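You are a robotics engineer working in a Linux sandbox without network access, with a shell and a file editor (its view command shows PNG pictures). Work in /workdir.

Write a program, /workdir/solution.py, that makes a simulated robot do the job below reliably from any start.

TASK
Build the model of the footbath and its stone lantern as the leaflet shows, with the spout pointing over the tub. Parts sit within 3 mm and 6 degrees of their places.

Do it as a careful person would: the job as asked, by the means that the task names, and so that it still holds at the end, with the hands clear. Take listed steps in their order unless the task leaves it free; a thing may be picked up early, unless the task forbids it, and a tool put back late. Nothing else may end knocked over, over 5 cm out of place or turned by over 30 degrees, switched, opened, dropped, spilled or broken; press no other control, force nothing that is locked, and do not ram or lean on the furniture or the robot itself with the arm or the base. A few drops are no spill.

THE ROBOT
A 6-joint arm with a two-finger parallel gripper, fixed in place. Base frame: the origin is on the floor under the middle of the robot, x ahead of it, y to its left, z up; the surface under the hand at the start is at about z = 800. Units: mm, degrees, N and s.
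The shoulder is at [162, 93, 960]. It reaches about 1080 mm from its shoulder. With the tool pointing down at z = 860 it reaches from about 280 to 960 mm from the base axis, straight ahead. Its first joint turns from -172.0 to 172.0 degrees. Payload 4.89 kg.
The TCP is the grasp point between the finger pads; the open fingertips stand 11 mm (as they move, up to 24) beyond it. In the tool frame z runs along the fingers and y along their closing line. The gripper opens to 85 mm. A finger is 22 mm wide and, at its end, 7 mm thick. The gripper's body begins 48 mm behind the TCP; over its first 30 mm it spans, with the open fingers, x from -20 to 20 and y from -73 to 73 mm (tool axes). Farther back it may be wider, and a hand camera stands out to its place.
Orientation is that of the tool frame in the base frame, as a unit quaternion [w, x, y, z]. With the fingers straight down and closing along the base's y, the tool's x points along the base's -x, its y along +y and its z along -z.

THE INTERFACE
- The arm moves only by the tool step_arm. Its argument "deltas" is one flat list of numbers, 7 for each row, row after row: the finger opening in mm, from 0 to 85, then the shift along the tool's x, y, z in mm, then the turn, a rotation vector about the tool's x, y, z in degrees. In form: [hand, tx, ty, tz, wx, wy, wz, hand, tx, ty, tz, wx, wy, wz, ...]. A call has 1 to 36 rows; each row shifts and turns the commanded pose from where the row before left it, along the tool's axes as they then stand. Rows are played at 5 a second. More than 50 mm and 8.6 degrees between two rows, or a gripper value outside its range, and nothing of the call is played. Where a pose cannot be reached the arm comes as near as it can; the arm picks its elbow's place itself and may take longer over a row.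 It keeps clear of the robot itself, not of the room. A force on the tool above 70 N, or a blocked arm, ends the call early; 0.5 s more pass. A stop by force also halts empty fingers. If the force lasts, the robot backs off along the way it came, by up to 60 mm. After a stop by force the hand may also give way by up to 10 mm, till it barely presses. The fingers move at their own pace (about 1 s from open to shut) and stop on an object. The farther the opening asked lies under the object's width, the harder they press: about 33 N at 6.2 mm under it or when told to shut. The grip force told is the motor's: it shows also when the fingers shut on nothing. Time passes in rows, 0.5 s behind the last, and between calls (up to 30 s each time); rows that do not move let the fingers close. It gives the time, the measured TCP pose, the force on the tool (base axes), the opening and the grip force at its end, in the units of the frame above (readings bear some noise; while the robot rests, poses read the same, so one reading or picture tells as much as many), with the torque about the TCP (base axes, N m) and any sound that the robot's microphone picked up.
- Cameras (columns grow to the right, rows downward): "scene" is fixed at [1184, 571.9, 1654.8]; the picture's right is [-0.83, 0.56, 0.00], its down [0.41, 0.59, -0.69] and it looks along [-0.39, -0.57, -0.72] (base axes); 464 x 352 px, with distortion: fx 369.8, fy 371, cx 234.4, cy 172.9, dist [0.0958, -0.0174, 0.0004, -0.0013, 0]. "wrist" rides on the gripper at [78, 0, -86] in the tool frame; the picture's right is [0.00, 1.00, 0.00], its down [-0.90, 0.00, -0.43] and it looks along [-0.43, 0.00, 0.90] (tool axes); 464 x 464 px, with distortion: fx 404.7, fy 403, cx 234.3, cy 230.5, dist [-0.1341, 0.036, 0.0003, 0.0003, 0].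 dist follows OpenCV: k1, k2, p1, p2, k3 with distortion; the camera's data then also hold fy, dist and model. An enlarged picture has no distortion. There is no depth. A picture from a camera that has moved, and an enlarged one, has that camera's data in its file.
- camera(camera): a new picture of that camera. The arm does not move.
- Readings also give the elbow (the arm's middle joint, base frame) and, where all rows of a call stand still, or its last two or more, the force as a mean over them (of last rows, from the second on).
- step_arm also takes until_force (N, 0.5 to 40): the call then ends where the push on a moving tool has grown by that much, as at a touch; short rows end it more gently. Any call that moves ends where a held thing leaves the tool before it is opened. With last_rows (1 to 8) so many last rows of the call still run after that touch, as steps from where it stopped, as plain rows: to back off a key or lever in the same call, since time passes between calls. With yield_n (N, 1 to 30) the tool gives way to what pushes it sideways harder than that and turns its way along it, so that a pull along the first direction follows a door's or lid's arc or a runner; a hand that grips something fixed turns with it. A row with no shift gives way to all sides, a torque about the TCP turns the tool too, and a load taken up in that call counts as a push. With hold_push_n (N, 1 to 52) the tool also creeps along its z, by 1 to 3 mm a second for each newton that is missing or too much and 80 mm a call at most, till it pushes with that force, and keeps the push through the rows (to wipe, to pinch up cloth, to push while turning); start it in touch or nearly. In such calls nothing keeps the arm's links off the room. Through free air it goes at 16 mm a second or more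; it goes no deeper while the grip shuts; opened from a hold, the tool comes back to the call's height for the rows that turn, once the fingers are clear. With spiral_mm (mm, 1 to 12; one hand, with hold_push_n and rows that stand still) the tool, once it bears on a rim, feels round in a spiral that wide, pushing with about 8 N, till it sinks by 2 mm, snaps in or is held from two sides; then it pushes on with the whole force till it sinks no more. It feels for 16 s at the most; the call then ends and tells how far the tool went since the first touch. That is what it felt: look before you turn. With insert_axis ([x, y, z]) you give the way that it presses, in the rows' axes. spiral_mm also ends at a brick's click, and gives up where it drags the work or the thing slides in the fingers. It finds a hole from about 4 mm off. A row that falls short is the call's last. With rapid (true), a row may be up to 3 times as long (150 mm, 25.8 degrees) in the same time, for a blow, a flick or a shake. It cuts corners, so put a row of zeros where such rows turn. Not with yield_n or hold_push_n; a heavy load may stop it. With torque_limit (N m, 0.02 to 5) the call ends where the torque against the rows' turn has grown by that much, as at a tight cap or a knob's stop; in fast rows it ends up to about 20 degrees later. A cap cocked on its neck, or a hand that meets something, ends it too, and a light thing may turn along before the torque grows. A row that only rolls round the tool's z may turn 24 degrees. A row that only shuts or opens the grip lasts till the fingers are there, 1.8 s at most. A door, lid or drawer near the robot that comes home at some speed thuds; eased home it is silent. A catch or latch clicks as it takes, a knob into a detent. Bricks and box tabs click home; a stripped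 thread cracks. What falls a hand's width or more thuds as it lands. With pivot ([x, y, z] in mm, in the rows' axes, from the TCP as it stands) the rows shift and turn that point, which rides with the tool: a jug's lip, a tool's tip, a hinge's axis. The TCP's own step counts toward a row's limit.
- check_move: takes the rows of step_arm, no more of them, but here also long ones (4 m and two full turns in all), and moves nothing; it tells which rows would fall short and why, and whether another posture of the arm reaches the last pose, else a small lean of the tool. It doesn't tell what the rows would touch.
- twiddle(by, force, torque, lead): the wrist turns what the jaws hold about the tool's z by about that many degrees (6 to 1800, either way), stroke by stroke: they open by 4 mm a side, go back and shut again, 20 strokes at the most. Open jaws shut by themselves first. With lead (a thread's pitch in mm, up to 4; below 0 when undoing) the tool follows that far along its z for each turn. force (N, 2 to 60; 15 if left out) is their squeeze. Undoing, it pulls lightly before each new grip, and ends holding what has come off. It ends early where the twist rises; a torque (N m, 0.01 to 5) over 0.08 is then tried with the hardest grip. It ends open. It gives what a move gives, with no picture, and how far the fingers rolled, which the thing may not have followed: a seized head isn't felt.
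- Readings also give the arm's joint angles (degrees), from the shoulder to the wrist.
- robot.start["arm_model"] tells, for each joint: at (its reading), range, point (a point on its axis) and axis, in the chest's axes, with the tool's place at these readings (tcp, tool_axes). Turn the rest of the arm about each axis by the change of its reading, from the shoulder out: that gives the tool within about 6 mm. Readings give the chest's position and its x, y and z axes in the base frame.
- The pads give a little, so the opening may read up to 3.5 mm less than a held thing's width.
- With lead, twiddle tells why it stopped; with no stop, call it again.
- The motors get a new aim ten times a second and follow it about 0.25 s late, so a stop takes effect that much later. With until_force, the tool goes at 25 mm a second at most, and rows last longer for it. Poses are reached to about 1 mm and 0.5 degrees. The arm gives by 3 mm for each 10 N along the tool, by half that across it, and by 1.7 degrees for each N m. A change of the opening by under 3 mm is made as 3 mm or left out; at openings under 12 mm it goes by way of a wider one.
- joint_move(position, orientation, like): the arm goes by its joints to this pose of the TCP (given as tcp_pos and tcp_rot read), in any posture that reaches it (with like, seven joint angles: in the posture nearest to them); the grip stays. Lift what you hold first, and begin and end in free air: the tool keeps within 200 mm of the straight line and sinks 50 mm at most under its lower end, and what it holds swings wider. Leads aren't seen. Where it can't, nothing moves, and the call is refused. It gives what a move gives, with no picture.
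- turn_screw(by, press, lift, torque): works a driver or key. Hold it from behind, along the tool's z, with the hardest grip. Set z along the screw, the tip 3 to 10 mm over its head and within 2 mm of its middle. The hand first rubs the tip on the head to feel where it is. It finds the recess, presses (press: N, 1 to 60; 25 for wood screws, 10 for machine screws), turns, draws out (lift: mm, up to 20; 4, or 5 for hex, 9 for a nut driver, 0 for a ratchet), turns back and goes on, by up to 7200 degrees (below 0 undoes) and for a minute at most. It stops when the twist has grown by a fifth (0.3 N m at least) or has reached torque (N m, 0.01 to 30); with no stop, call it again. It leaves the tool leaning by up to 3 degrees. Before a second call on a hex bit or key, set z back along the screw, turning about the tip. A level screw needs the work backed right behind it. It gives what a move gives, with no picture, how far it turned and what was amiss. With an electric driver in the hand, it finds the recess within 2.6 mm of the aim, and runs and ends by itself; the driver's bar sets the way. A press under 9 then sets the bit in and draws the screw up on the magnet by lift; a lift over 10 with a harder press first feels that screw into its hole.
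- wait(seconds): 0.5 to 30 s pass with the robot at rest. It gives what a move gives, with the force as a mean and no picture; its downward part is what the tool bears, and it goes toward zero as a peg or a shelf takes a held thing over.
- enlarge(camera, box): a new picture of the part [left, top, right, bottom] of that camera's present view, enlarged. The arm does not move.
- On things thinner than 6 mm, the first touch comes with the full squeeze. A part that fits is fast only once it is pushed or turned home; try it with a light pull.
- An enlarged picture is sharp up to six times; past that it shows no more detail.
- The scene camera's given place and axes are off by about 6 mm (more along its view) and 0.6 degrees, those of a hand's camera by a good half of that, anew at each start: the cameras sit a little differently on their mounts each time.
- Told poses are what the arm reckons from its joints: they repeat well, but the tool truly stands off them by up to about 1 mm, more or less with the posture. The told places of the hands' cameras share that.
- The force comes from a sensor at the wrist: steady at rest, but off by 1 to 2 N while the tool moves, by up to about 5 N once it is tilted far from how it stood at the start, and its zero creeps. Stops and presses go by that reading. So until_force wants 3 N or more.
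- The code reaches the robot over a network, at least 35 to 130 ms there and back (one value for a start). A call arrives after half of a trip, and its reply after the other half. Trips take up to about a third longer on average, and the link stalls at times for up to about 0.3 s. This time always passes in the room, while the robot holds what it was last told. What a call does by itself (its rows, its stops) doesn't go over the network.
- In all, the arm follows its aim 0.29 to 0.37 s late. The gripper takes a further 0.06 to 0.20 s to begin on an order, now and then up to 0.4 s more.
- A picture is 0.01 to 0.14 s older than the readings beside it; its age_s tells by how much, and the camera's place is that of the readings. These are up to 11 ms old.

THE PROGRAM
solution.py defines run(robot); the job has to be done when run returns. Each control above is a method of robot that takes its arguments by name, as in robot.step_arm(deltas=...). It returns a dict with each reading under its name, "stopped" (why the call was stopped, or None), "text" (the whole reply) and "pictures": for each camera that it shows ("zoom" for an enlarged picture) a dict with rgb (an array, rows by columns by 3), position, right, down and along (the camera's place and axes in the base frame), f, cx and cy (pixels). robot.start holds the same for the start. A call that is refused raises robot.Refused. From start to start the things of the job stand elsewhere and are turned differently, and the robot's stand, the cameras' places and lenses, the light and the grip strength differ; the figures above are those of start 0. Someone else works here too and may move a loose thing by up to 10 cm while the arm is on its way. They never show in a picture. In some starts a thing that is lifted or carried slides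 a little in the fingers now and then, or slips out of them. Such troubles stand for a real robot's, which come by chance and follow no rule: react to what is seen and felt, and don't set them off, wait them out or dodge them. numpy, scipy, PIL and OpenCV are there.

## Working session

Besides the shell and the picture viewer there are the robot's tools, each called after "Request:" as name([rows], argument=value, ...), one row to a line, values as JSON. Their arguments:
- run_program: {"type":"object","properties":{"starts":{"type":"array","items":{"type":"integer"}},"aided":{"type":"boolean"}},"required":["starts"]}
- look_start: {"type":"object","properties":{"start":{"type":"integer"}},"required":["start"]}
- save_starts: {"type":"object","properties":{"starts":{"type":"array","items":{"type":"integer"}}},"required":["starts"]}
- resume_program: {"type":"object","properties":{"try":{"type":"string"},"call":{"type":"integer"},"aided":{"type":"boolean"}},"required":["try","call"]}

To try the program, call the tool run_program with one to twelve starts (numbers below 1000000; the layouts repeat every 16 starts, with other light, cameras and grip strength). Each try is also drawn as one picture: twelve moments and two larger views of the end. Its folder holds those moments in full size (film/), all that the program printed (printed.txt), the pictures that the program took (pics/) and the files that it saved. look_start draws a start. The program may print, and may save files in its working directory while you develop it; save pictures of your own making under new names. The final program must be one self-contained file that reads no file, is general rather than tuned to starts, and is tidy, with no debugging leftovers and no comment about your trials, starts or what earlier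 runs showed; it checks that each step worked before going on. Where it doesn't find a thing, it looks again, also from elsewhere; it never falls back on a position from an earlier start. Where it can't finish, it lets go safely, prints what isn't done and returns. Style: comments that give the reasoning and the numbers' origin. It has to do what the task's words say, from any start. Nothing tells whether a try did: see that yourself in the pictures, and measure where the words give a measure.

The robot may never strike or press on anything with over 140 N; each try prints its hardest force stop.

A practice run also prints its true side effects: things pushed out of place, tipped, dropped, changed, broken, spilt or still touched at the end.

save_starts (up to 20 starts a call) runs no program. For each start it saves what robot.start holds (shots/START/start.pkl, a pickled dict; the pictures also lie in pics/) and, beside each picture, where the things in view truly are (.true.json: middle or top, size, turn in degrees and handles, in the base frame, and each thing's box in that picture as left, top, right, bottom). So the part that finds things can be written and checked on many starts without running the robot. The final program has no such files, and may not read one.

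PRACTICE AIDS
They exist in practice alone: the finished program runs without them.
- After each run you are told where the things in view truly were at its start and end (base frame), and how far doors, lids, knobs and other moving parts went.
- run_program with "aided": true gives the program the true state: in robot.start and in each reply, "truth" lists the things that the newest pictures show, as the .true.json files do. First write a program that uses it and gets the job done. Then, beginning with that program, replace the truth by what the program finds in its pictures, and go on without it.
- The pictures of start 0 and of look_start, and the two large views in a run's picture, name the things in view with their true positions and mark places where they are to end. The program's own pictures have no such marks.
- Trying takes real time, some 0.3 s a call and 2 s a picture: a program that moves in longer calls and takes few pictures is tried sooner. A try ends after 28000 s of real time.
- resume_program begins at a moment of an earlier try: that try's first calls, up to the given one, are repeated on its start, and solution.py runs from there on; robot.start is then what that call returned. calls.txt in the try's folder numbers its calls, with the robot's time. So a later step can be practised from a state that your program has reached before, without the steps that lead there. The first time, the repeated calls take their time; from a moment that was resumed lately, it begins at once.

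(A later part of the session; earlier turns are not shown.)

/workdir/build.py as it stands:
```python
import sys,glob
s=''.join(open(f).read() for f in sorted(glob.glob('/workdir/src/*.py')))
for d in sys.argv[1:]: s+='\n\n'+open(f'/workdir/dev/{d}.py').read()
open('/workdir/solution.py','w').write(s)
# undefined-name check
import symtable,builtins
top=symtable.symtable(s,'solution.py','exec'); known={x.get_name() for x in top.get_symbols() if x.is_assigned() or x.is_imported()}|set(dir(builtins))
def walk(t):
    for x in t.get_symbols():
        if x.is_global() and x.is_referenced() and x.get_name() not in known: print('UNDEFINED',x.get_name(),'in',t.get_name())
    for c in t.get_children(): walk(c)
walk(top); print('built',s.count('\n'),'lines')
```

```bash
cd /workdir && cat src/i_build.py src/ea_locate.py
```

```text
# --------------------------------------------------------------- building

# Where to try a joint, nearest first: each try takes an error of about 0.6 mm. The camera
# judges least well along the tool's x.
PROBES = sorted(((i + j / 2, 0.87 * j, 0) for i in range(-3, 4) for j in range(-1, 2)),
                key=lambda at: np.hypot(at[0], 1.3 * at[1]))
ATTEMPTS = 20       # for each step; a part that lies upside down in a tight corner takes six


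class Builder(Handler):
    """Sets the parts into the model."""

    def track_model(self, view, others):
        """Follows the base, which a part that rubs on it may drag along by a few mm."""
        model, frame = self.model(), frame_at(self.base.middle)
        points, along, sure = view.outlines(model, others)
        if sure.sum() < 60:     # the part in the hand hides it
            return
        moves = grid_of_moves(frame, span(6, 1), span(6, 1), 0, 0, 0, span(3, 0.75))
        scores = edge_nearness(points[sure], along[sure], moves, view, view.edge_distances, 1.0).mean(1)
        move = moves[scores.argmax() if scores.max() > scores[0] + 0.08 else 0]
        moved = [Body(body.shape, move @ body.pose) for body in model]
        move = refine(moved, [view], others, frame, (1, 1, 0.2, 0.02, 0.02, 0.5)) @ move
        for body in model:
            body.pose = move @ body.pose

    def aim(self, seat, depth):
        """With the part just over its seat, measures both in one picture, so that the
        camera's and the arm's errors cancel. Returns the tool pose that seats it."""
        goal = self.base.pose @ seat
        self.follow(between(self.arm.tool, shift(z=depth + 4) @ goal @ inverse(self.held.pose), 12))
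        corners = carry(goal, self.held.shape.corners)
        view = self.eyes.close(np.vstack([corners, corners + (depth + 4) * Z]), 15)
        part = self.look_in_hand(view)
        move = refine(self.model(), [view], [part], frame_at(goal[:3, 3]), (0.7, 0.7, 0.2, 0.02, 0.02, 0.2))
        return move @ goal @ inverse(self.held.pose)

    def feel_in(self, tool, depth):
        """Lowers the part into its joint. Returns how far it stays above its seat."""
        arm = self.arm
        arm.line(shift(z=depth + 3) @ tool)
        proud = self.lower(tool, 4)
        if proud < 2 or self.held.shape is ROOF:      # pressed and rubbed round, the roof would tip between the pads
            return proud
        arm.play([], still=3, hold_push_n=10, spiral_mm=2.5, insert_axis=[float(n) for n in -arm.tool[2, :3]])
        self.check_hold()
        arm.line(shift(z=0.5 + 0.3 * max(0.0, arm.force[2])) @ arm.tool)
        return self.lower(shift(z=tool[2, 3] - arm.tool[2, 3]) @ arm.tool, 6)

    def insert(self, seat, depth):
        """Sets the held part into its seat on the base."""
        arm = self.arm
        self.go(shift(z=APPROACH) @ self.base.pose @ seat @ inverse(self.held.pose))
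        part = self.look_in_hand()
        self.track_model(self.eyes.wide(), [part])
        rim = 0.0
        for probe in PROBES[:13 if part.shape is ROOF else 5]:
            tool = self.aim(seat, depth)
            if Room(self.bodies).gap(shift(z=2) @ tool, self.grip.width) == 0:
                raise Trouble("it has slid too far between the pads")
            proud = self.feel_in(shift(*carry(turn(z=heading(tool[:3, 0])), probe)) @ tool, depth)
            # It is home when it bears at the seat's height, or the joint's depth under where it met the rim.
            if proud < max(2.5, min(rim - depth + 1.5, depth - 2)):
                return
            rim = max(rim, proud)
            arm.line(shift(z=max(2, depth + 4 - proud)) @ arm.tool, 8, 0)
        raise Misfit("it did not go into its joint")

    def sits(self, body, views):
        """Whether the pictures show the part at its seat, within the joint's play."""
        others = without(self.bodies, body)
        move = refine([body], views, others, frame_at(body.middle), (1, 1, 0.3, 0.7, 0.7, 1.5))
        return backing(Body(body.shape, move @ body.pose), views, others) > SURE

    def inspect(self, parts):
        """Checks these parts of the model from all sides. One that is out of place counts as missing again."""
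        views = self.look_round(np.mean([body.middle for body in parts or [self.base]], 0), 70)
        for view in views:
            self.track_model(view, [])
        for body in parts:
            if not self.sits(body, views):
                self.forget(body)

    def open_steps(self):
        return [(shape, seat, depth) for shape, seat, depth in STEPS
                if not any(body.shape is shape and shape.apart(body.seat, seat) < 1 for body in self.model()[1:])]

    def next_part(self, shape, goals):
        """Of the loose parts of that kind the nearest that can be set straight away;
        but first of all one that has fallen on the base."""
        if shape in self.missing():
            self.seek(shape)
        parts = sorted((body for body in self.loose() if body.shape is shape),
                       key=lambda body: norm(body.middle - self.base.middle))
        if not parts:
            raise Lost("it was not found")
        return next((body for body in parts if self.base.overhangs(body.corners).any() or self.plan(body, goals)),
                    parts[0])

    def try_step(self, shape, seat, depth):
        """Does the step and checks it, or does the next thing that it needs."""
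        goals = [self.base.pose @ seat @ like for like in shape.likes]
        body = self.next_part(shape, goals)
        if shape.apart(body.pose, goals[0]) > 2:        # else it has dropped right into its joint
            if not self.plan(body, goals):
                self.work_free(body, goals)
                return
            seat = inverse(self.base.pose) @ self.take(body, goals)
            self.insert(seat, depth)
            body = self.let_go()
        body.pose, body.seat = self.base.pose @ seat, seat
        self.track_model(self.eyes.wide(), [])
        if not self.sits(body, [self.eyes.close(body.corners, 15)]):
            self.inspect([body])

    def recover(self, trouble):
        """Frees the hand, and forgets what can no longer be trusted."""
        arm = self.arm
        if isinstance(trouble, Dropped):
            self.last_seen[self.held.shape], self.held = arm.tool[:3, 3], None
        if arm.tool[2, 3] < TABLE + 150:
            arm.line(shift(z=30) @ arm.tool, 10, until_force=15)
        if self.held:
            self.put_away()
        if isinstance(trouble, Bumped) and self.table:
            self.review()
        if isinstance(trouble, Misfit):
            self.inspect(self.model()[1:][-1:])

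    def persist(self, action, done, attempts=ATTEMPTS):
        """Repeats the action till done() holds, putting right what goes wrong."""
        trouble = None
        for _ in range(attempts):
            try:
                if trouble:
                    self.recover(trouble)
                    trouble = None
                if done():
                    return
                action()
            except Lost:
                raise
            except Trouble as new_trouble:
                trouble = new_trouble
        raise trouble or Trouble("it took too many attempts")

    def build(self):
        self.persist(self.survey, lambda: self.table, 4)
        for left in reversed(range(len(STEPS))):
            self.persist(lambda: self.try_step(*self.open_steps()[0]), lambda: len(self.open_steps()) <= left)

    def leaflet_is_home(self):
        return lengths(self.leaflet.corners - carry(self.leaflet_home, LEAFLET.corners)).max() < 20

    def tidy_up(self):
        if self.held:
            self.recover(None)
        if self.table:
            self.persist(lambda: self.slide_leaflet(self.leaflet_home), self.leaflet_is_home)
            self.face(self.base.middle + 60 * Z, 380)


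def run(robot):
    builder = Builder(robot)
    try:
        builder.build()
        print("The footbath and its lantern are built.")
    except (Trouble, robot.Refused) as trouble:
        print(f"Stopped, as {trouble}. Not set:", ", ".join(shape.name for shape, _, _ in builder.open_steps()))
    try:
        builder.tidy_up()
    except (Trouble, robot.Refused) as trouble:
        print(f"Not tidied up, as {trouble}.")


# ------------------------------------------- finding a part that lies any way

class Clues:
    """What a picture shows of a missing part's faces of these paints, beyond what the known bodies account for."""

    def __init__(self, shape, paints, view, known):
        self.shape, self.view, self.filling = shape, view, shape.filling(paints)
        blind = distance_from(view.cover([body for body in known if body.shape is LEAFLET], fingers=True)) < 5
        self.open = ~blind & ~view.cover([body for body in known if body.shape in KIT])
        strange = np.array([distance_from(mask) for mask in view.edges & ~view.traced(known) & ~blind])
        self.strange = strange.min(0) < 2
        self.distances = np.minimum(strange, view.edge_distances + 1.5)     # known edges count for less
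        # A pixel speaks for the part (1) or against it (-1); neither where it could be hidden or look like another.
        alike = paints | (GREYS if paints & GREYS else set())
        self.votes = np.where(view.paint(paints) > 0.5, 1.0, -1.0 * self.open)
        self.votes[blind | (distance_from(view.painted(known, alike | {"hole"})) < 4)] = 0
        # Grey on the grey base, and bare wood anywhere, is given away by its edges alone.
        masked = (view.painted(known, alike & {"plate"}) | ("wood" in alike)) & self.open & (self.votes < 1)
        outlined = ndimage.binary_fill_holes(ndimage.binary_closing(self.strange, iterations=8))
        self.votes[masked] = 0.6 * ndimage.binary_opening(outlined, iterations=4)[masked]
        self.soft = cv2.GaussianBlur(self.votes, (0, 0), 2)
        self.soft[[0, -1]] = self.soft[:, [0, -1]] = 0

    def score(self, poses, slack):
        """How well the part at each pose would explain the paint and the edges."""
        every = len(self.shape.edge_points[0]) // 110 + 1
        points, along, *normals = (column[::every] for column in self.shape.edge_points[:4])
        eyes = np.einsum("pi,pij->pj", self.view.eye - poses[:, :3, 3], poses[:, :3, :3])
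        first, second = (eyes @ normal.T > (points * normal).sum(1) for normal in normals)
        shown = (first != second) | first & (normals[0] == normals[1]).all(1)
        near = edge_nearness(points, along, poses, self.view, self.distances, slack)
        return ((near * shown).sum(1) / (shown.sum(1) + 1)
                + self.view.sample(self.soft, carry_each(poses, self.filling)).mean(1))

    def agreement(self, body):
        """For each pixel that the body would take up, whether it is painted or bare as it should be."""
        inside = ndimage.binary_erosion(self.view.cover([body]), iterations=2) & self.open
        return (self.view.painted([body]) == (self.view.paint(body.shape.paints) > 0.3))[inside]


def guess_poses(shape, spot, clues, random, count=5000):
    """Two sets of poses that put the shape where the pictures agree that something is:
    turned any way, and resting on the table, on the base or in its holes."""
    cells = np.stack(np.meshgrid(span(100, 4), span(100, 4), np.arange(3, 170, 4)), -1).reshape(-1, 3) + (*spot[:2], TABLE)
    votes = sum(clue.view.sample(clue.soft, cells) for clue in clues) - lengths((cells - spot)[:, :2]) / 150
    cells = cells[votes >= votes.max() - 0.3 * abs(votes.max())]
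    tumbled = nudge(np.hstack([np.zeros((count, 3)), Rotation.random(count, random).as_rotvec(degrees=True)]))
    resting = nudge(random.uniform(0, 360, (count, 1)) * (0, 0, 0, 0, 0, 1)) @ random.choice(shape.rests, count)
    resting[:, 2, 3] += random.choice((0, 0, DECK, DECK - 8), count)
    for poses, free in ((tumbled, 3), (resting, 2)):
        # Where it shows whole its middle is the cells' middle; else any of its points may be in any cell.
        share = random.uniform(0, 1, (count, 1))
        own, seen = ((1 - share) * points.mean(0) + share * random.choice(points, count)
                     for points in (clues[0].filling, cells))
        poses[:, :free, 3] = (seen - np.einsum("pij,pj->pi", poses[:, :3, :3], own))[:, :free]
    return tumbled, resting


def climb(shape, poses, may_tilt, clues, random):
    """Betters the best of the guesses by random steps, first of 4 mm and
    at last of 0.7. Returns the five best that are unlike each other."""
    def score(batch, slack):
        sunk = np.maximum(0, TABLE - 1 - carry_each(batch, shape.corners)[..., 2].min(1))
        return np.mean([clue.score(batch, slack) for clue in clues], 0) - 0.03 * sunk

    scores = np.concatenate([score(batch, 3.0) for batch in np.split(poses, 5)])
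    poses, centre = poses[np.argsort(-scores)[:120]], shift(*shape.middle)
    for size in np.geomspace(4, 0.7, 6):
        scores = score(poses, size)
        for _ in range(12):
            shifts, turns = random.normal(0, size, (2, len(poses), 3)) * (random.uniform(size=(2, len(poses), 3)) < 0.4)
            turns = turns / shape.girths if may_tilt else turns[:, :1] * poses[:, 2, :3] / shape.radius
            tried = poses @ centre @ nudge(np.hstack([shifts, np.degrees(turns)])) @ inverse(centre)
            new = score(tried, size)
            poses[new > scores], scores = tried[new > scores], np.maximum(scores, new)
    best = []
    for pose in poses[np.argsort(-scores)]:
        if len(best) < 5 and all(shape.apart(pose, other) > 10 for other in best):
            best.append(pose)
    return best


def backing(body, views, others):
    """The body's support in several pictures, each counting by how much of it it shows."""
    weights = [view.outline(body, others)[2].sum() for view in views]
    return float(np.dot(weights, [support(body, view, others) for view in views]) / max(sum(weights), 20 * len(views), 1))


def credit(body, clues, others):
    """The body's backing, lessened if its paint is wrong, if its edges are
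    mostly those of known things, or if it lies inside one."""
    agreement = np.concatenate([[0]] + [clue.agreement(body) for clue in clues]).mean()
    novelty = np.concatenate([[0]] + [clue.view.sample(clue.strange, clue.view.outline(body, others)[0]) for clue in clues]).mean()
    joint = 11 if body.shape.tilt(body.pose) < 20 else 3        # upright, it may have dropped into a hole
    sunk = max(0.0, body.depth_in([]) - 1.5, body.depth_in(others) - joint)
    return (backing(body, [clue.view for clue in clues], others)
            * min(1.0, 0.25 + agreement) * min(1.0, 0.4 + 2 * novelty) - 0.05 * sunk)


def locate(shape, paints, spot, views, others):
    """Finds the shape near the spot in pictures from several sides. Returns (score, body)."""
    random = np.random.default_rng(0)
    clues = [Clues(shape, paints, view, others) for view in views]
    tumbled, resting = guess_poses(shape, spot, clues, random)
    fits = []
    for pose in climb(shape, tumbled, True, clues, random) + climb(shape, resting, False, clues, random):
        body = Body(shape, pose)
        body.pose = refine([body], views, others, frame_at(body.middle), (3, 3, 3, 8, 8, 8), (3.0, 2.0, 1.2, 0.8)) @ pose
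        fits.append((credit(body, clues, others), body.settled()))
    return likeliest(fits)
```

```bash
cd /workdir && cat src/d_view.py src/e_fit.py
```

```text
# --------------------------------------------------------------- pictures

def camera_pose(picture):
    pose = shift(*picture["position"])
    left, _, right = np.linalg.svd(np.stack([picture[k] for k in ("right", "down", "along")], 1))
    pose[:3, :3] = left @ right
    return pose


def distance_from(mask):
    """How many pixels each pixel is from the mask."""
    return cv2.distanceTransform((~mask).astype(np.uint8), cv2.DIST_L2, 3).clip(0, 99)


def finger_solids(opening):
    return [block("hand", (low[2], *(high - low)[:2]), (high[2], *(high - low)[:2]), y=side * (low[1] + high[1]) / 2)
            for low, high in hand_boxes(opening)[:4] for side in (-1, 1)]


class Sight:
    """What the wrist camera sees, or would see, with the tool at some pose."""

    def __init__(self, tool, pose, f, centre, size, fingers):
        self.tool, self.pose, self.f, self.fingers = tool, pose, f, fingers
        self.centre, self.size = np.array(centre), np.array(size)

    @property
    def eye(self):
        return self.pose[:3, 3]

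    def project(self, points):
        local = (points - self.eye) @ self.pose[:3, :3]
        return local[..., :2] / np.maximum(local[..., 2:], 5.0) * self.f + self.centre

    def ground(self, pixels, z):
        """Where the pixels' lines of sight meet the level z."""
        flat = (np.asarray(pixels, float) - self.centre) / self.f
        rays = flat @ self.pose[:3, :2].T + self.pose[:3, 2]
        return self.eye + rays * ((z - self.eye[2]) / np.minimum(rays[..., 2:], -0.05))

    def scale(self, point):
        """Pixels to the mm at that point."""
        return self.f / np.maximum((point - self.eye) @ self.pose[:3, 2], 5.0)

    def within(self, pixels, border=3):
        return ((pixels >= border) & (pixels < self.size - 1 - border)).all(-1)

    def hidden(self, points, others):
        """Which points lie behind the fingers or other bodies."""
        hidden = np.zeros(len(points), bool)
        if not len(points):
            return hidden
        middle = points.mean(0)
        width, sight = np.linalg.norm(points - middle, axis=1).max(), unit(self.eye - middle)
        groups = [(body.shape.solids, body.pose, -0.5) for body in others
                  if norm(np.cross(body.middle - middle, sight)) < width + body.shape.radius]
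        for solids, pose, grow in groups + [(self.fingers, self.tool, 0.4)]:
            local, eye = carry(inverse(pose), points), carry(inverse(pose), self.eye)
            for solid in solids:
                hidden |= solid.hides(local, eye, grow)
        return hidden

    def shows(self, points, others, border=3):
        return self.within(self.project(points), border) & ~self.hidden(points, others)

    def outline(self, body, others=()):
        """Points on the body's visible edges, the edges' directions, and which of them
        are sure to show (outlines and marks, unlike creases within one colour)."""
        points, along, n1, n2, bevel, smooth = body.shape.edge_points
        eye = carry(inverse(body.pose), self.eye)
        sight = unit(eye - points)
        front, back = np.sort([(sight * n).sum(1) for n in (n1, n2)], 0)[::-1]
        rim = back < 0
        # A rounded edge shows where the line of sight grazes it.
        graze = unit(np.cross(along, sight))
        graze *= np.sign((graze * (n1 + n2)).sum(1, keepdims=True))
        fold = (n1 * n2).sum(1, keepdims=True)
        seen = points + bevel[:, None] * (np.where(rim[:, None], graze, unit(n1 + n2)) - (n1 + n2) / (1 + fold))
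        seen = carry(body.pose, seen)
        keep = np.flatnonzero((front > 0.05) & (rim | ~smooth & (back > 0.1)) & self.within(self.project(seen)))
        for solid in body.shape.solids:
            keep = keep[~solid.hides(points[keep], eye, -0.05)]
        keep = keep[~self.hidden(seen[keep], others)]
        return seen[keep], along[keep] @ body.pose[:3, :3].T, (rim | (fold[:, 0] > 0.999))[keep]

    def outlines(self, bodies, others):
        """The same for several bodies together."""
        return [np.concatenate(column) for column in zip(*(self.outline(body, without(bodies, body) + others) for body in bodies))]

    def cover(self, bodies, fingers=False):
        """The mask of the pixels that these bodies take up."""
        mask = np.zeros(self.size[::-1], np.uint8)
        groups = [(body.shape.solids, body.pose) for body in bodies]
        for solids, pose in groups + [(self.fingers, self.tool)] * fingers:
            for solid in solids:
                pixels = self.project(carry(pose, solid.corners)).round().astype(np.int32)
                cv2.fillConvexPoly(mask, cv2.convexHull(pixels), 1)
        return mask > 0

    def painted(self, bodies, paints=tuple(PAINTS)):
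        """The mask of the pixels where the bodies show one of these paints."""
        mask = np.zeros(self.size[::-1], np.uint8)
        for body in sorted(bodies, key=lambda body: body.middle[2]):
            eye = carry(inverse(body.pose), self.eye)
            for solid in sorted(body.shape.solids, key=lambda solid: -norm(solid.corners.mean(0) - eye)):
                for paint, corners, normal in [(solid.paint, *face) for face in solid.faces] + solid.marks:
                    if normal @ (eye - corners[0]) > 0:
                        pixels = self.project(carry(body.pose, corners)).round().astype(np.int32)
                        cv2.fillConvexPoly(mask, pixels, int(paint in paints))
        return mask > 0

    def traced(self, bodies):
        """The mask of the pixels on and beside the bodies' visible edges."""
        mask = np.zeros(self.size[::-1], np.uint8)
        for body in bodies:
            points, along, _ = self.outline(body, without(bodies, body))
            reach = 0.5 * (2 * body.shape.radius) ** 0.35       # half the spacing of its edge points
            strokes = self.project(np.stack([points - reach * along, points + reach * along], 1))
            cv2.polylines(mask, list(strokes.round().astype(np.int32)), False, 1, 5)
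        return mask > 0

    def sample(self, image, points):
        u, v = np.moveaxis(np.clip(self.project(points).round().astype(int), 0, self.size - 1), -1, 0)
        return image[v, u]


class View(Sight):
    """A picture of the wrist camera, without distortion. `mount` is the camera's pose on the tool."""

    def __init__(self, picture, tool, mount, opening, tint):
        self.rgb, self.tint = picture["rgb"], tint
        centre = np.array([picture["cx"], picture["cy"]]) - 0.5     # told from the pixels' corners
        super().__init__(tool, tool @ mount, float(picture["f"]), centre, self.rgb.shape[1::-1],
                         finger_solids(opening))
        if "dist" in picture:
            lens, ideal = (np.array([[self.f, 0, centre[0]], [0, fy, centre[1]], [0, 0, 1]])
                           for fy in (picture["fy"], self.f))
            maps = cv2.initUndistortRectifyMap(lens, np.array(picture["dist"], float), None, ideal,
                                               self.rgb.shape[1::-1], cv2.CV_32FC1)
            self.rgb = cv2.remap(self.rgb, *maps, cv2.INTER_CUBIC, borderMode=cv2.BORDER_REPLICATE)
        self.smooth = cv2.GaussianBlur(self.rgb.astype(np.float32), (0, 0), 0.9)
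        self._paints = {}

    @cached_property
    def tones(self):
        logs = np.log(self.smooth + 6)      # 6 grey levels keep the grain out of dark places
        return np.dstack([logs[..., 0] - logs[..., 1], logs[..., 2] - logs[..., 1], logs.mean(2)])

    @cached_property
    def table_tone(self):
        """The middle of the tones that lie near the table's known tint."""
        tones, tone = self.tones[::4, ::4].reshape(-1, 3), np.array([*self.tint, 4.9])
        for reach in (0.12, 0.08):
            near = (np.linalg.norm(tones[:, :2] - tone[:2], axis=1) < reach) & (tones[:, 2] > 4.0)
            if near.mean() > 0.02:
                tone = np.median(tones[near], 0)
        return tone.astype(np.float32)

    def paint(self, names):
        """How well each pixel fits one of these paints, from 0 to 1."""
        names = frozenset(names).intersection(PAINTS)
        if names not in self._paints:
            tones, best = self.tones - self.table_tone, np.zeros(self.size[::-1], np.float32)
            for low, high in np.float32([PAINTS[name] for name in names]):
                beyond = np.maximum(np.maximum(low - tones, tones - high), 0) / np.float32([0.05, 0.06, 0.18])
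                best = np.maximum(best, np.exp(-np.einsum("ijk,ijk->ij", beyond, beyond)))
            self._paints[names] = best
        return self._paints[names]

    def edges_across(self, points, along, reach):
        """Looks for edges up to `reach` mm to either side of each point. Returns the
        directions looked in, and the offsets (mm) and strengths (0 to 1) of the three best."""
        pixels = self.project(points)
        tangent = unit(self.project(points + 0.1 * along) - pixels)
        normal = tangent[:, ::-1] * (1, -1)
        across = unit(np.cross(along, self.eye - points))
        gain = ((self.project(points + 0.1 * across) - pixels) * normal).sum(1) / 0.1
        half = int(max(2.0, reach * np.median(np.abs(gain)))) + 2
        steps = np.arange(-half, half + 0.1, 0.5)
        grid = pixels[:, None] + steps[:, None] * normal[:, None]
        profile = np.mean([cv2.remap(self.smooth, (grid + k * tangent[:, None]).astype(np.float32), None,
                                     cv2.INTER_CUBIC, borderMode=cv2.BORDER_REPLICATE) for k in (-2, 0, 2)], 0)
        slope = np.linalg.norm(profile[:, 2:] - profile[:, :-2], axis=2)
        before, here, after = slope[:, :-2], slope[:, 1:-1], slope[:, 2:]
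        # Grain gives slopes of about 1 grey level a pixel, soft shadows 2 % of the brightness.
        faint = 1.5 + 0.03 * profile[:, 2:-2].mean(2)
        strength = ((here >= before) & (here > after)) * here ** 2 / (here ** 2 + faint ** 2)
        offsets = steps[2:-2] + 0.25 * (before - after) / np.minimum(before - 2 * here + after, -1e-6)
        best = np.argsort(-strength, 1)[:, :3]
        return (across, np.take_along_axis(offsets, best, 1) / gain[:, None],
                np.take_along_axis(strength, best, 1))

    @cached_property
    def edges(self):
        """A mask of the edges for each of 8 directions."""
        level = 1.5 + 0.03 * self.smooth.mean(2, keepdims=True)
        dx, dy = (cv2.Sobel(self.smooth, cv2.CV_32F, k, 1 - k) * (12.5 / level) for k in (1, 0))
        edges = cv2.Canny(dx.astype(np.int16), dy.astype(np.int16), 45, 90, L2gradient=True) > 0
        twice = np.arctan2(-2 * (dx * dy).sum(2), (dy * dy - dx * dx).sum(2))
        return np.array([edges & (np.cos(twice - k * np.pi / 4) > 0.72) for k in range(8)])

    @cached_property
    def edge_distances(self):
        return np.array([distance_from(mask) for mask in self.edges])


class Eyes:
    """Takes the wrist camera's pictures."""

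    def __init__(self, robot, arm):
        self.robot, self.arm = robot, arm
        self.lens = robot.start["pictures"]["wrist"]
        self.told_mount = self.mount = inverse(arm.tool) @ camera_pose(self.lens)
        self.tint = np.zeros(2)     # the table's log(red / green) and log(blue / green)

    def _view(self, picture):
        # The told places of camera and TCP disagree by up to 1 mm. The arm is steered
        # by the TCP's, so the pictures go by that too.
        tool = frame_at(self.arm.tool[:3, 3], camera_pose(picture) @ inverse(self.told_mount))
        return View(picture, tool, self.mount, self.arm.opening, self.tint)

    def sight(self, tool, opening):
        return Sight(tool, tool @ self.mount, self.lens["f"], (self.lens["cx"], self.lens["cy"]),
                     self.lens["rgb"].shape[1::-1], finger_solids(opening))

    def wide(self):
        return self._view(self.robot.camera(camera="wrist")["pictures"]["wrist"])

    def close(self, points, margin):
        """A picture enlarged round these points, with about so many mm to spare."""
        sight = self.sight(self.arm.tool, self.arm.opening)
        flat = np.clip((sight.project(points) - sight.centre) / sight.f, -0.7, 0.7)
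        pixels = flat * (1 + self.lens["dist"][0] * (flat ** 2).sum(1, keepdims=True)) * sight.f + sight.centre
        low, high = np.clip([pixels.min(0), pixels.max(0)], 0, sight.size)
        side = max((high - low).max() + 2 * margin * np.median(sight.scale(points)), sight.size[0] / 6)
        if side > 0.85 * sight.size[0]:
            return self.wide()
        corner = np.clip((low + high - side) / 2, 0, sight.size - side)
        box = [int(n) for n in (*corner, *(corner.astype(int) + side))]
        return self._view(self.robot.enlarge(camera="wrist", box=box)["pictures"]["zoom"])


# ------------------------------------------------- fitting shapes to pictures

def solve_edges(rows, offsets, strengths, worth, reach, sigma, gone):
    """The step that best brings each point onto one of the edges found beside it.
    sigma is how far each unknown is expected to stray, gone how far it already has."""
    step = np.zeros(rows.shape[1])
    for width in reach * np.array([0.8, 0.6, 0.45, 0.35, 0.35]):
        weights = strengths ** 2 / (1 + ((offsets - (rows @ step)[:, None]) / width) ** 2) ** 2
        pick = np.arange(len(rows)), weights.argmax(1)
        weighted = rows.T * (weights[pick] * worth)
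        step = np.linalg.solve(weighted @ rows + np.diag(sigma ** -2.0), weighted @ offsets[pick] - gone / sigma ** 2)
    return step


def motion_rows(points, across, frame):
    """How far the points move across their edges for each mm and degree of the frame."""
    lever = np.cross(points - frame[:3, 3], across) * np.pi / 180
    return np.hstack([across @ frame[:3, :3], lever @ frame[:3, :3]])


def refine(bodies, views, others, frame, sigma, reaches=(2.0, 1.2, 0.7)):
    """The common move that lays the bodies' edges on those in the pictures.
    sigma gives the expected error along and about the frame's axes."""
    move, gone, sigma = np.eye(4), np.zeros(6), np.array(sigma, float)
    for reach in reaches:
        moved, readings = [Body(body.shape, move @ body.pose) for body in bodies], []
        for view in views:
            points, along, sure = view.outlines(moved, others)
            if len(points) >= 8:
                across, offsets, strengths = view.edges_across(points, along, reach)
                # Neighbouring points err alike, so a picture counts as 30 readings of 0.1 mm and 0.3 pixels.
                scale = view.scale(points)
                worth = np.where(sure, 1.0, 0.5) * min(0.5, 30 / len(points)) / (0.1 ** 2 + (0.3 / scale) ** 2)
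                readings.append((motion_rows(points, across, move @ frame), offsets, strengths, worth, scale))
        if readings:
            *columns, scale = map(np.concatenate, zip(*readings))
            step = solve_edges(*columns, max(reach, 1.5 / scale.mean()), sigma, gone)
            move, gone = move @ frame @ nudge(step) @ inverse(frame), gone + step
    return move


def edge_shares(points, along, view):
    """Each point's share in the outline's two main directions, so that
    a beam's ends count for as much as its long sides."""
    tangent = unit(view.project(points + along) - view.project(points))
    shares = (tangent @ np.linalg.eigh(tangent.T @ tangent)[1]) ** 2 + 0.003
    return shares / shares.sum(0)


def support(body, view, others):
    """How much of the body's sure edges the picture shows where they should be, from 0 to 1."""
    points, along, sure = view.outline(body, others)
    if sure.sum() < 8:
        return 0.0
    _, offsets, strengths = view.edges_across(points[sure], along[sure], 1.0)
    slack = np.hypot(0.5, 0.9 / view.scale(body.middle))
    found = (np.minimum(1, 1.5 * strengths) * np.exp(-(offsets / slack) ** 4)).max(1)
    return float(np.sort(found @ edge_shares(points[sure], along[sure], view)) @ (0.7, 0.3))


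def edge_nearness(points, along, moves, view, distances, slack):
    """For each move and each point of an edge, whether it comes to lie within about
    slack mm of an edge of the same direction in the picture, from 0 to 1."""
    moved = carry_each(moves, points)
    pixels = view.project(moved)
    tangent = view.project(carry_each(moves, points + along)) - pixels
    direction = np.round(np.arctan2(tangent[..., 1], tangent[..., 0]) * 8 / np.pi).astype(int) % 8
    u, v = np.moveaxis(np.clip(pixels.round().astype(int), 0, view.size - 1), -1, 0)
    distance = distances[direction, v, u] / max(1.5, slack * view.scale(moved.mean((0, 1))))
    return view.within(pixels) / (1 + distance ** 2)


def match(body, moves, view, others, slack):
    """For each small move of the body, how near to edges it brings its outline."""
    points, along, sure = view.outline(body, others)
    every = sure.sum() // 130 + 1
    points, along = points[sure][::every], along[sure][::every]
    if len(points) < 8:
        return np.zeros(len(moves))
    return edge_nearness(points, along, moves, view, view.edge_distances, slack) @ edge_shares(points, along, view).mean(1)


def grid_of_moves(frame, *ranges):
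    """All moves made of these shifts along and turns about the frame's axes, the least first."""
    steps = np.stack(np.meshgrid(*ranges), -1).reshape(-1, 6).astype(float)
    return frame @ nudge(steps[np.argsort(lengths(steps))]) @ inverse(frame)


def span(reach, step):
    return np.arange(-round(reach / step), round(reach / step) + 1) * float(step)


def contrast(body, moves, view, others, paint, slack):
    """For each small move of the body, how much more of the paint lies slack mm
    inside the border of its painted faces than as far outside. Bare wood goes by its edges."""
    points, along, _ = view.outline(body, others)
    across = unit(np.cross(along, view.eye - points))
    mask, step = view.painted([body]).astype(int), across * 2 / view.scale(body.middle)
    side = view.sample(mask, points + step) - view.sample(mask, points - step)
    keep = np.flatnonzero(side)
    keep = keep[::len(keep) // 70 + 1]
    if len(keep) < 8:
        return match(body, moves, view, others, 0.75 * slack)
    inward = across[keep] * side[keep, None] * slack
    inside, outside = (view.sample(paint, carry_each(moves, points[keep] + way)) for way in (inward, -inward))
    return (inside - outside).mean(1)


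def likeness(body, view, others):
    """How well the picture shows the body, from 0 to 1: by its edges, by its paint
    where it should be, and by the lack of that paint around it."""
    free = ~view.cover(others, fingers=True)
    inside = ndimage.binary_erosion(view.painted([body]), iterations=2) & free
    around = distance_from(view.cover([body])) / view.scale(body.middle)
    around = (around > 1.5) & (around < 5) & free
    edges = support(body, view, others)
    if inside.sum() < 30 or around.sum() < 30:
        return edges * 0.8
    paint = view.paint(body.shape.paints)
    return edges * float(np.clip(0.15 + paint[inside].mean() - 1.5 * paint[around].mean(), 0, 1))


def track(body, view, others, reach, yaw):
    """Looks for a resting body within so many mm and degrees. Returns (support, body)."""
    shape, step = body.shape, max(0.5, reach / 6)
    moves = grid_of_moves(frame_at(carry(body.pose, shape.paint_middle)), span(reach, step), span(reach, step),
                          0, 0, 0, span(yaw, min(3, 80 / shape.radius)))
    body = Body(shape, moves[match(body, moves, view, others, step).argmax()] @ body.pose)
    body.pose = refine([body], [view], others, frame_at(body.middle), (3, 3, 0.1, 0.05, 0.05, 4)) @ body.pose
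    return support(body, view, others), body


def track_in_hand(part, view, others, frame):
    """Measures a held part, which may have slid along the pads or turned between them;
    `frame` is the tool's, set where they touch. Returns (score, part)."""
    def fit(move, play, handicap):
        moved = Body(part.shape, move @ part.pose)
        moved.pose = refine([moved], [view], others, frame, (0.2 + play, 0.15, play, 0.1, play, 0.3), (1.0, 0.6)) @ moved.pose
        return support(moved, view, others) - handicap, moved

    fits = [fit(np.eye(4), 0.08, 0.0)]
    if fits[0][0] < 0.9:
        # One picture tells depth poorly, so a slide must explain it the better the longer it is.
        for reach, swing in ((5, 3), (12, 24)):
            moves = grid_of_moves(frame, span(reach, reach / 10), 0, span(reach, reach / 10), 0, span(swing, swing ** 0.25), 0)
            far = lengths(carry_each(moves, part.corners) - part.corners).max(1)
            handicaps = 0.04 + 0.025 * np.sqrt(far)
            scores = match(part, moves, view, others, reach / 10) - handicaps
            fits += [fit(moves[k], reach / 10, handicaps[k]) for k in np.argsort(-scores)[:40:8]]
    return likeliest(fits)


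def likeliest(fits):
    return max(fits, key=lambda fit: fit[0], default=(0.0, None))


def search(shape, spot, reach, view, others):
    """Looks for the shape, upright on the table but turned any way, with its paint within
    `reach` of the line of sight to the spot. Returns (likeness, body)."""
    step = max(1.5, reach / (8 if shape.paints & PAINTS.keys() else 20), shape.paint_length / 50)
    yaw = min(15.0, np.degrees(3.5 * step / shape.paint_length))
    paint = np.where(view.cover(others, fingers=True), np.float32(0.3), view.paint(shape.paints))
    paint = cv2.GaussianBlur(paint, (0, 0), 0.5 * step * view.scale(spot))
    centre = view.ground(view.project(spot), TABLE + shape.paint_middle[2])
    moves = grid_of_moves(frame_at(centre), span(reach, step), span(reach, step), 0, 0, 0, 0)
    found = []
    for way in np.arange(0, 360 / shape.turns, yaw):
        body = Body(shape, shift(*centre) @ turn(z=way) @ shift(*-shape.paint_middle))
        scores = contrast(body, moves, view, [], paint, step)
        found.append((scores.max(), Body(shape, moves[scores.argmax()] @ body.pose)))
    found.sort(key=lambda fit: -fit[0])
    bodies = [track(body, view, others, 1.5 * step, yaw)[1] for score, body in found[:4]
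              if score > max(0.2, 0.8 * found[0][0])]
    return likeliest((likeness(body, view, others), body) for body in bodies)


def solve_mount(views, base, others):
    """The base's pose and the correction of the camera's that best explain the pictures."""
    # What is known beforehand: the base lies flat on the table, the camera is off by about 3 mm and 0.4 degrees.
    rows = [np.diag(1 / np.array([8, 8, 0.5, 0.03, 0.03, 2, 3, 3, 4, 0.4, 0.4, 0.4]))]
    offsets = [rows[0][2] * (TABLE - base.pose[2, 3])]
    clear = Counter()
    for view in views:
        view.fingers = view.fingers[2:]     # the pads must not count as hidden by themselves
        # A picture counts as 12 readings: of 0.5 mm on the base, which shares the arm's error, and 0.3 on the pads.
        for body, reach, error in ((base, 10, 0.5), (Body(PADS, view.tool), 8, 0.3)):
            frame = frame_at(body.middle, view.pose)
            moves = grid_of_moves(frame, span(reach, 1.2), span(reach, 1.2), span(10, 2), 0, 0, 0)
            seen = Body(body.shape, moves[match(body, moves, view, others, 1.0).argmax()] @ body.pose)
            seen.pose = refine([seen], [view], others, frame, (3, 3, 4, 1, 1, 1)) @ seen.pose
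            if support(seen, view, others) > 0.55:
                points, along, _ = view.outline(seen, others)
                across = unit(np.cross(along, view.eye - points)) * np.sqrt(12 / len(points)) / error
                rows.append(np.hstack([motion_rows(points, across, base.pose) * (body is base),
                                       -motion_rows(points, across, view.pose)]))
                offsets.append(((points - carry(body.pose @ inverse(seen.pose), points)) * across).sum(1))
                clear[body.shape.name] += 1
    if clear["base"] < 3:
        raise Trouble("too few clear pictures of the base to set the camera right")
    step = np.linalg.lstsq(np.vstack(rows), np.concatenate(offsets), rcond=None)[0]
    return base.pose @ nudge(step[:6]), nudge(step[6:])


def stray_paint(view, paints, known):
    """The patches of these paints that lie clear of the known bodies."""
    return blobs(view, (view.paint(paints) > 0.5) & (distance_from(view.cover(known, fingers=True)) >= 5))


def blobs(view, mask):
    """The mask's sharp-edged patches. Each is given by its border, taken as 12 mm
    over the table, and its area in mm2."""
    mask = mask.astype(np.uint8)
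    mask = ndimage.binary_fill_holes(cv2.morphologyEx(mask, cv2.MORPH_CLOSE, np.ones((5, 5)))).astype(np.uint8)
    mask = cv2.morphologyEx(mask, cv2.MORPH_OPEN, np.ones((5, 5)))
    for contour in cv2.findContours(mask, cv2.RETR_EXTERNAL, cv2.CHAIN_APPROX_NONE)[0]:
        u, v = contour[:, 0].T
        points = view.ground(contour[:, 0], TABLE + 12)
        area = cv2.contourArea(points[:, :2].astype(np.float32))
        if area > 100 and (view.edge_distances[:, v, u].min(0) < 3).mean() > 0.35:     # glare has no edges
            yield points, area


def extent(points):
    """The middle and the (width, length) of the smallest rectangle round the points, seen from above."""
    middle, sides, _ = cv2.minAreaRect(points[:, :2].astype(np.float32))
    return np.array([*middle, points[0, 2]]), np.sort(sides)
```

```bash
cd /workdir && cp -r src old/src_035 && python3 build.py && cat dev/log.py dev/drop.py res.sh ev.sh && cat t19.py
```

```text
built 2138 lines
import pickle,time,traceback,json,os,copy
np.set_printoptions(precision=2,suppress=True,linewidth=200)
_LOG=open('log.txt','w'); _T0=time.time(); _S={'n':0,'calls':0,'t':0,'shop':None,'ev':[]}
os.makedirs('v',exist_ok=True)
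SH={s.name:s for s in KIT+[BASE,RACK,LEAFLET]}
def log(*a):
    print(f"[{time.time()-_T0:4.0f} c{_S['calls']} t{_S['t']:.0f}]",*a,file=_LOG,flush=True)
def p6(p): return np.r_[p[:3,3],rotvec(p)]
def pb(b): return f"{b.shape.name} {b.middle.round(1)} yaw {heading(b.pose[:3,0]):.1f} tilt {angle(b.pose[:3,2],Z):.0f}" if b else None
Builder.done=property(lambda s:20-len(s.open_steps()))
class Rec:
    def __init__(s,r): s.r=r; s.start=r.start; s.Refused=r.Refused; s.last=r.start
    def __getattr__(s,n):
        f=getattr(s.r,n)
        def g(**k):
            out=f(**k); _S['calls']+=1; _S['t']=out.get('time_s',_S['t']); s.last=out
            if out.get('truth'): _S['truth']=out['truth']
            if n not in('camera','enlarge'):
                opt={a:b for a,b in k.items() if a not in('deltas','insert_axis')}
                if 'out of reach' in out['text']: log('SHORT',[l for l in out['text'].split('\n') if 'out of reach' in l or 'joint angles' in l or 'tcp_' in l])
                if opt or out['stopped'] or out.get('sound'): log('   ',n,len(k.get('deltas',[]))//7,opt,'->',(out['stopped'] or '-').split(';')[0][:110].replace('the force on the tool changed by as much as was asked','touch'),'tcp',np.array(out['tcp_pos']),'F',np.array(out.get('mean force',out['ft_force'])),'op',out['opening'],out.get('sound',''),[l for l in out['text'].split('\n') if l.split(':')[0] not in out and l.strip()] or '')
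            return out
        return g
def wrap(owner,name,after,before=None):
    f=getattr(owner,name) if owner else globals()[name]
    def g(*a,**k):
        if before: before(*a,**k)
        t=time.time(); r=f(*a,**k)
        if after: after(r,time.time()-t,*a,**k)
        return r
    setattr(owner,name,g) if owner else globals().__setitem__(name,g)
def state(sh):
    e=sh.eyes
    return dict(told=e.told_mount,mount=e.mount,tint=e.tint,opening=sh.arm.opening,asked=sh.arm.asked,tool=sh.arm.tool,roll=sh.arm.roll,bodies=[(b.shape.name,b.pose,b.seat) for b in sh.bodies],held=sh.held and (sh.held.shape.name,sh.held.pose),
      grip=getattr(sh,'grip',None) and vars(sh.grip),calls=_S['calls'],n=_S['n'],done=sh.done,home=sh.leaflet_home,table=sh.table and (sh.table.shape.solids[0].rings,sh.table.pose),last_seen={k.name:v for k,v in sh.last_seen.items()},centre=sh.centre,lens={k:(v if k!='rgb' else v.shape) for k,v in e.lens.items()})
def _v(r,dt,eyes,picture):
    _S['n']+=1; r.n=_S['n']; sh=_S['shop']
    _S['tr']=_S.get('truth'); p=dict(picture); p['rgb']=cv2.imencode('.png',picture['rgb'])[1]
    pickle.dump(dict(state(sh),p=p,vtool=r.tool,truth=_S.pop('truth',None)),open(f'v/{r.n}.pkl','wb'))
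wrap(Eyes,'_view',_v)
wrap(Shop,'__init__',lambda r,dt,s,robot:_S.__setitem__('shop',s))
wrap(None,'search',lambda r,dt,shape,spot,reach,view,others:log(f'  search v{view.n}',shape.name,spot[:2].round(),round(reach),f'-> {r[0]:.2f}',pb(r[1]) if r[0]>.3 else '',f'{dt:.1f}s'))
wrap(Shop,'face',lambda r,dt,s,point,distance,*a,**k:log('face',point.round(),distance,r,f'roll {s.arm.roll} {dt:.1f}s next v{_S["n"]+1} missing {len(s.missing())}'))
wrap(Shop,'calibrate',lambda r,dt,s:log('calib',p6(inverse(s.eyes.told_mount)@s.eyes.mount),pb(s.base)))
wrap(Shop,'find_leaflet',lambda r,dt,s,g:log('leaflet',p6(inverse(s.base.pose)@s.leaflet.pose)[[0,1,5]],'vs guess',p6(inverse(g)@s.leaflet.pose)[[0,1,5]],f'v{_S["n"]}',true_of(s.leaflet)))
def dump(shop): pickle.dump(state(shop),open(f'v/c{_S["calls"]}.pkl','wb'))
def set_state(shop,d):
    e=shop.eyes; e.told_mount,e.mount,e.tint=d['told'],d['mount'],d['tint']; shop.arm.asked=d['asked']; shop.bodies=[]
    for n,p,seat in d['bodies']:
        b=Body(SH[n],p); b.seat=seat; shop.bodies.append(b)
        if n in('base','rack','leaflet'): setattr(shop,n,b)
    shop.centre,shop.last_seen,shop.leaflet_home,_=d['centre'],({SH[k]:v for k,v in d['last_seen'].items()} if type(d['last_seen']) is dict else {}),d['home'],d['done']
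    if d['table']: shop.table=Body(Shape('table',[Solid('wood',d['table'][0])]),d['table'][1])
    if d['held']: shop.held=Body(SH[d['held'][0]],d['held'][1])
    if d['grip']: shop.grip=copy.copy(LEAFLET_GRIPS[0]); vars(shop.grip).update(d['grip'])
def restore(robot,run,name):
    d=pickle.load(open(f'/workdir/runs/{run}/v/{name}.pkl','rb')); lens=dict(d['lens'],rgb=np.zeros(d['lens']['rgb'],np.uint8)); _S['calls']=d['calls']; _S['n']=d['n']
    st=dict(robot.wait(seconds=0.5)); st['pictures']={'wrist':lens,'scene':lens}; robot.start=st
    shop=Builder(robot); set_state(shop,d)
    return shop
def _ref(r,dt,bodies,views,others,frame,sigma,*a,**k):
    view=views[0]
    if _S['shop'].held and bodies[0].shape is BASE: log(f'  refine v{view.n}',bodies[0].shape.name,p6(inverse(frame)@r@frame),'sup %.2f'%support(Body(bodies[0].shape,r@bodies[0].pose),view,others+bodies[1:]),f'{dt:.1f}s')
wrap(None,'refine',_ref)
wrap(Handler,'plan',lambda r,dt,s,body,poses,*a:(not a and r and pb(body)!=_S.get('lp') and not _S.__setitem__('lp',pb(body))) and log('plan',pb(body),r and (f'w {r[0].width} at {r[0].pose[:3,3]} lean {[round(angle((p@r[0].pose)[:3,2],-Z)) for p in (body.pose,r[1])]} cost {r[0].cost:.2f} rolls {[round(posture(p@r[0].pose)[0]) for p in (body.pose,r[1])]}'),f'{dt:.1f}s'))
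def _tr(r,dt,body,view,others,reach,yaw):
    if view.n==_S['n'] and body in _S['shop'].bodies: log(f'  track v{view.n} {r[0]:.2f}',pb(r[1]),'moved',r[1].middle-body.middle,true_of(r[1]))
wrap(None,'track',_tr)
wrap(Handler,'take',lambda r,dt,s,body,poses:(log('took; opening',s.arm.opening,'held vs grip',p6(s.held.pose@s.grip.pose)),dump(s)))
wrap(Handler,'lower',lambda r,dt,s,tool,force:log(f'  lower {force}: proud {r:.1f} off',(s.arm.tool-tool)[:2,3]))
_TN={'tub':'model tub','bench':'model bench','post':'model post','spout':'bamboo spout','gable':'white gable','roof':'model roof','light box':'stone light box','base':'model base'}
def true_of(b):
    c=[t for t in _S.get('tr') or [] if t['name']==_TN.get(b.shape.name,b.shape.name)]
    if not c: return ''
    t=min(c,key=lambda t:norm(t['centre']-b.middle)); return f"TRUE off {(t['centre']-b.middle).round(1)} tilt {t['tilt']} (mine {angle(b.pose[:3,2],Z):.0f})"
wrap(None,'track_in_hand',lambda r,dt,part,view,others,frame:log(f'  inhand v{view.n}',p6(inverse(view.tool)@r[1].pose@_S['shop'].grip.pose),'sup %.2f'%support(r[1],view,others),true_of(r[1]),f'{dt:.1f}s'))
_sup=support
def support(*a): _S['sup']=_sup(*a); return _S['sup']
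wrap(Builder,'sits',lambda r,dt,s,b,v:log(f'SITS v{_S["n"]}',b.shape.name,r,'%.2f'%_S['sup'],true_of(b)))
wrap(None,'locate',lambda r,dt,shape,paints,spot,views,others:log('LOCATE',shape.name,spot.round(),[v.n for v in views],'%.2f'%r[0],pb(r[1]),r[1] and true_of(r[1]),f'{dt:.1f}s'))
wrap(Handler,'shove',lambda r,dt,s,b,g:event('shove',r,pb(b)))
def event(*a): log('EVENT',*a); _S['ev'].append(f"{_S['shop'].done}:c{_S['calls']} "+' '.join(map(str,a))[:60])
wrap(Builder,'try_step',None,lambda s,shape,*a:(log('STEP',s.done,shape.name),dump(s)))
wrap(Builder,'recover',None,lambda s,t:(event(repr(t)),dump(s)))
wrap(Handler,'slide_leaflet',None,lambda s,pose:event('slide',(inverse(s.leaflet_home)@pose)[0,3].round()))
wrap(Handler,'set_down',None,lambda s,pose:event('park',pb(Body(s.held.shape,pose))))
wrap(Handler,'leaflet_grip',lambda r,dt,s,*a:log('leaflet grip',r and (r.pose[:3,3],r.pose[:3,2]),f'{dt:.1f}s'))
_run=run
def guarded(f):
    try: f()
    except Exception: print(traceback.format_exc()[-600:]); log(traceback.format_exc())
    print(' | '.join(e for e in _S['ev'] if "'dev'" not in e)[:500]); log('END',_S['shop'].done)
def run(robot): guarded(lambda:_run(Rec(robot)))
_ins=Builder.insert; _dropped=set(); _rng=np.random.default_rng()
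def _insert(s,seat,depth):
    if s.done not in _dropped and _rng.uniform()<(0.6 if s.done>14 else 0.22):
        _dropped.add(s.done); r=s.route(shift(z=APPROACH)@s.base.pose@seat@inverse(s.held.pose))
        if r:
            s.arm.play(r[:_rng.integers(1,len(r)+1)],still=0); log('DEVDROP',s.held.shape.name,carry(inverse(s.base.pose),s.arm.tool[:3,3])); s.arm.fingers(s.grip.opening+6); raise Dropped('dev')
    _dropped.add(s.done); return _ins(s,seat,depth)
Builder.insert=_insert
#!/bin/sh
# res.sh RUN CALL [more dev names]: build a solution.py that goes on from state cCALL of that run
cd /workdir; cat > dev/res.py <<E
def run(robot):
    def go():
        r=Rec(robot); shop=restore(r,'$1','c$2'); globals()['Builder']=lambda robot:shop; _run(r)
    guarded(go)
E
shift; shift; python3 build.py log "$@" res
#!/bin/sh
# ev.sh run [from] [count]
grep "LOCATE\|DEVDROP\|EVENT\|SITS.*False\|SHORT\|Error" /workdir/runs/$1/log.txt | grep -v "'dev'" | sed 's/^\[ *[0-9]* //; s/ t[0-9]*\]//; s/, [0-9]*, [0-9]*, [0-9]*\]/]/; s/  */ /g; s/TRUE off/T/' | cut -c1-${4:-170} | tail -n +${2:-1} | head -${3:-30}
# kinematic dry run of the whole job: no pictures, perfect arm
import sys; ARG=sys.argv[1:]; sys.argv=sys.argv[:1]
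exec(open('t7.py').read())
def dry(shop,out):
    arm=shop.arm
    def play(poses,still=2,**k):
        if poses: arm.tool=list(poses)[-1]; arm.roll=(posture(arm.tool) or [0])[0]
        arm.opening=arm.asked if not(shop.grip and arm.asked<shop.grip.width and arm.asked==max(0,shop.grip.width-SQUEEZE)) else shop.grip.width
    arm.play=play; shop.look_again=lambda *a:True; shop.sits=lambda *a:True; shop.track_model=lambda *a:0; shop.eyes.wide=shop.eyes.close=lambda *a:0; shop.look_in_hand=lambda *a:None
    def lower(tool,f): arm.tool=shift(z=5)@tool
    shop.lower=lower
    def insert(seat,depth):
        t=shop.base.pose@seat@inverse(shop.held.pose); shop.go(shift(z=50)@t); arm.tool=t; lean=angle(t[:3,2],-Z)
        if lean>25: out.append(f'{shop.held.shape.name} lean {lean:.0f}')
    shop.insert=insert
    def fl(g): n=sum(shop.face(carry(g,(x,-100,0)),470) for x in(-170,170)); n<2 and out.append(f'views{n}')
    shop.find_leaflet=fl
    def shove(b,g):
        f=shop.plan_push(g,b,shop.bodies)
        if not f: return False
        shop.go(shift(z=50)@f[0]); d=(f[1]-f[0])[:3,3]; out.append(f'shove {pb(b)} {d.round()} lean {angle(f[0][:3,2],-Z):.0f}'); b.pose=shift(*d-15*unit(d))@b.pose; arm.tool=shift(z=50)@f[1]; return True
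    shop.shove=shove
    for name,f in dict(slide_leaflet=lambda p:f'{shop.done}:slide {(inverse(shop.leaflet_home)@p)[0,3]:.0f}',set_down=lambda p:f'{shop.done}:park {pb(Body(shop.held.shape,p))}',recover=lambda t:f'{shop.done}:{t!r}').items():
        def g(a,name=name,f=f): out.append(f(a)); return getattr(Builder,name)(shop,a)
        setattr(shop,name,g)
def full(s):
    shop=offline(s); shop.leaflet_home=shop.leaflet.pose
    corners = carry(inverse(shop.base.pose), np.vstack([body.corners for body in shop.bodies]))
    shop.table = Body(Shape("table", [block("wood", *((z, *np.ptp(corners, axis=0)[:2]) for z in (-1, 0)))]), shop.base.pose @ shift(*middle_of(corners)[:2]))
    return shop
for s in ARG:
    shop=full(int(s)); out=[]; dry(shop,out); shop.survey=lambda:None; T=time.time()
    try: shop.build(); shop.tidy_up()
    except Trouble as e: out.append(f'FAIL {shop.done} {e!r}')
    print(s,'%.0fs'%(time.time()-T),' | '.join(out)[:600],flush=True)
```

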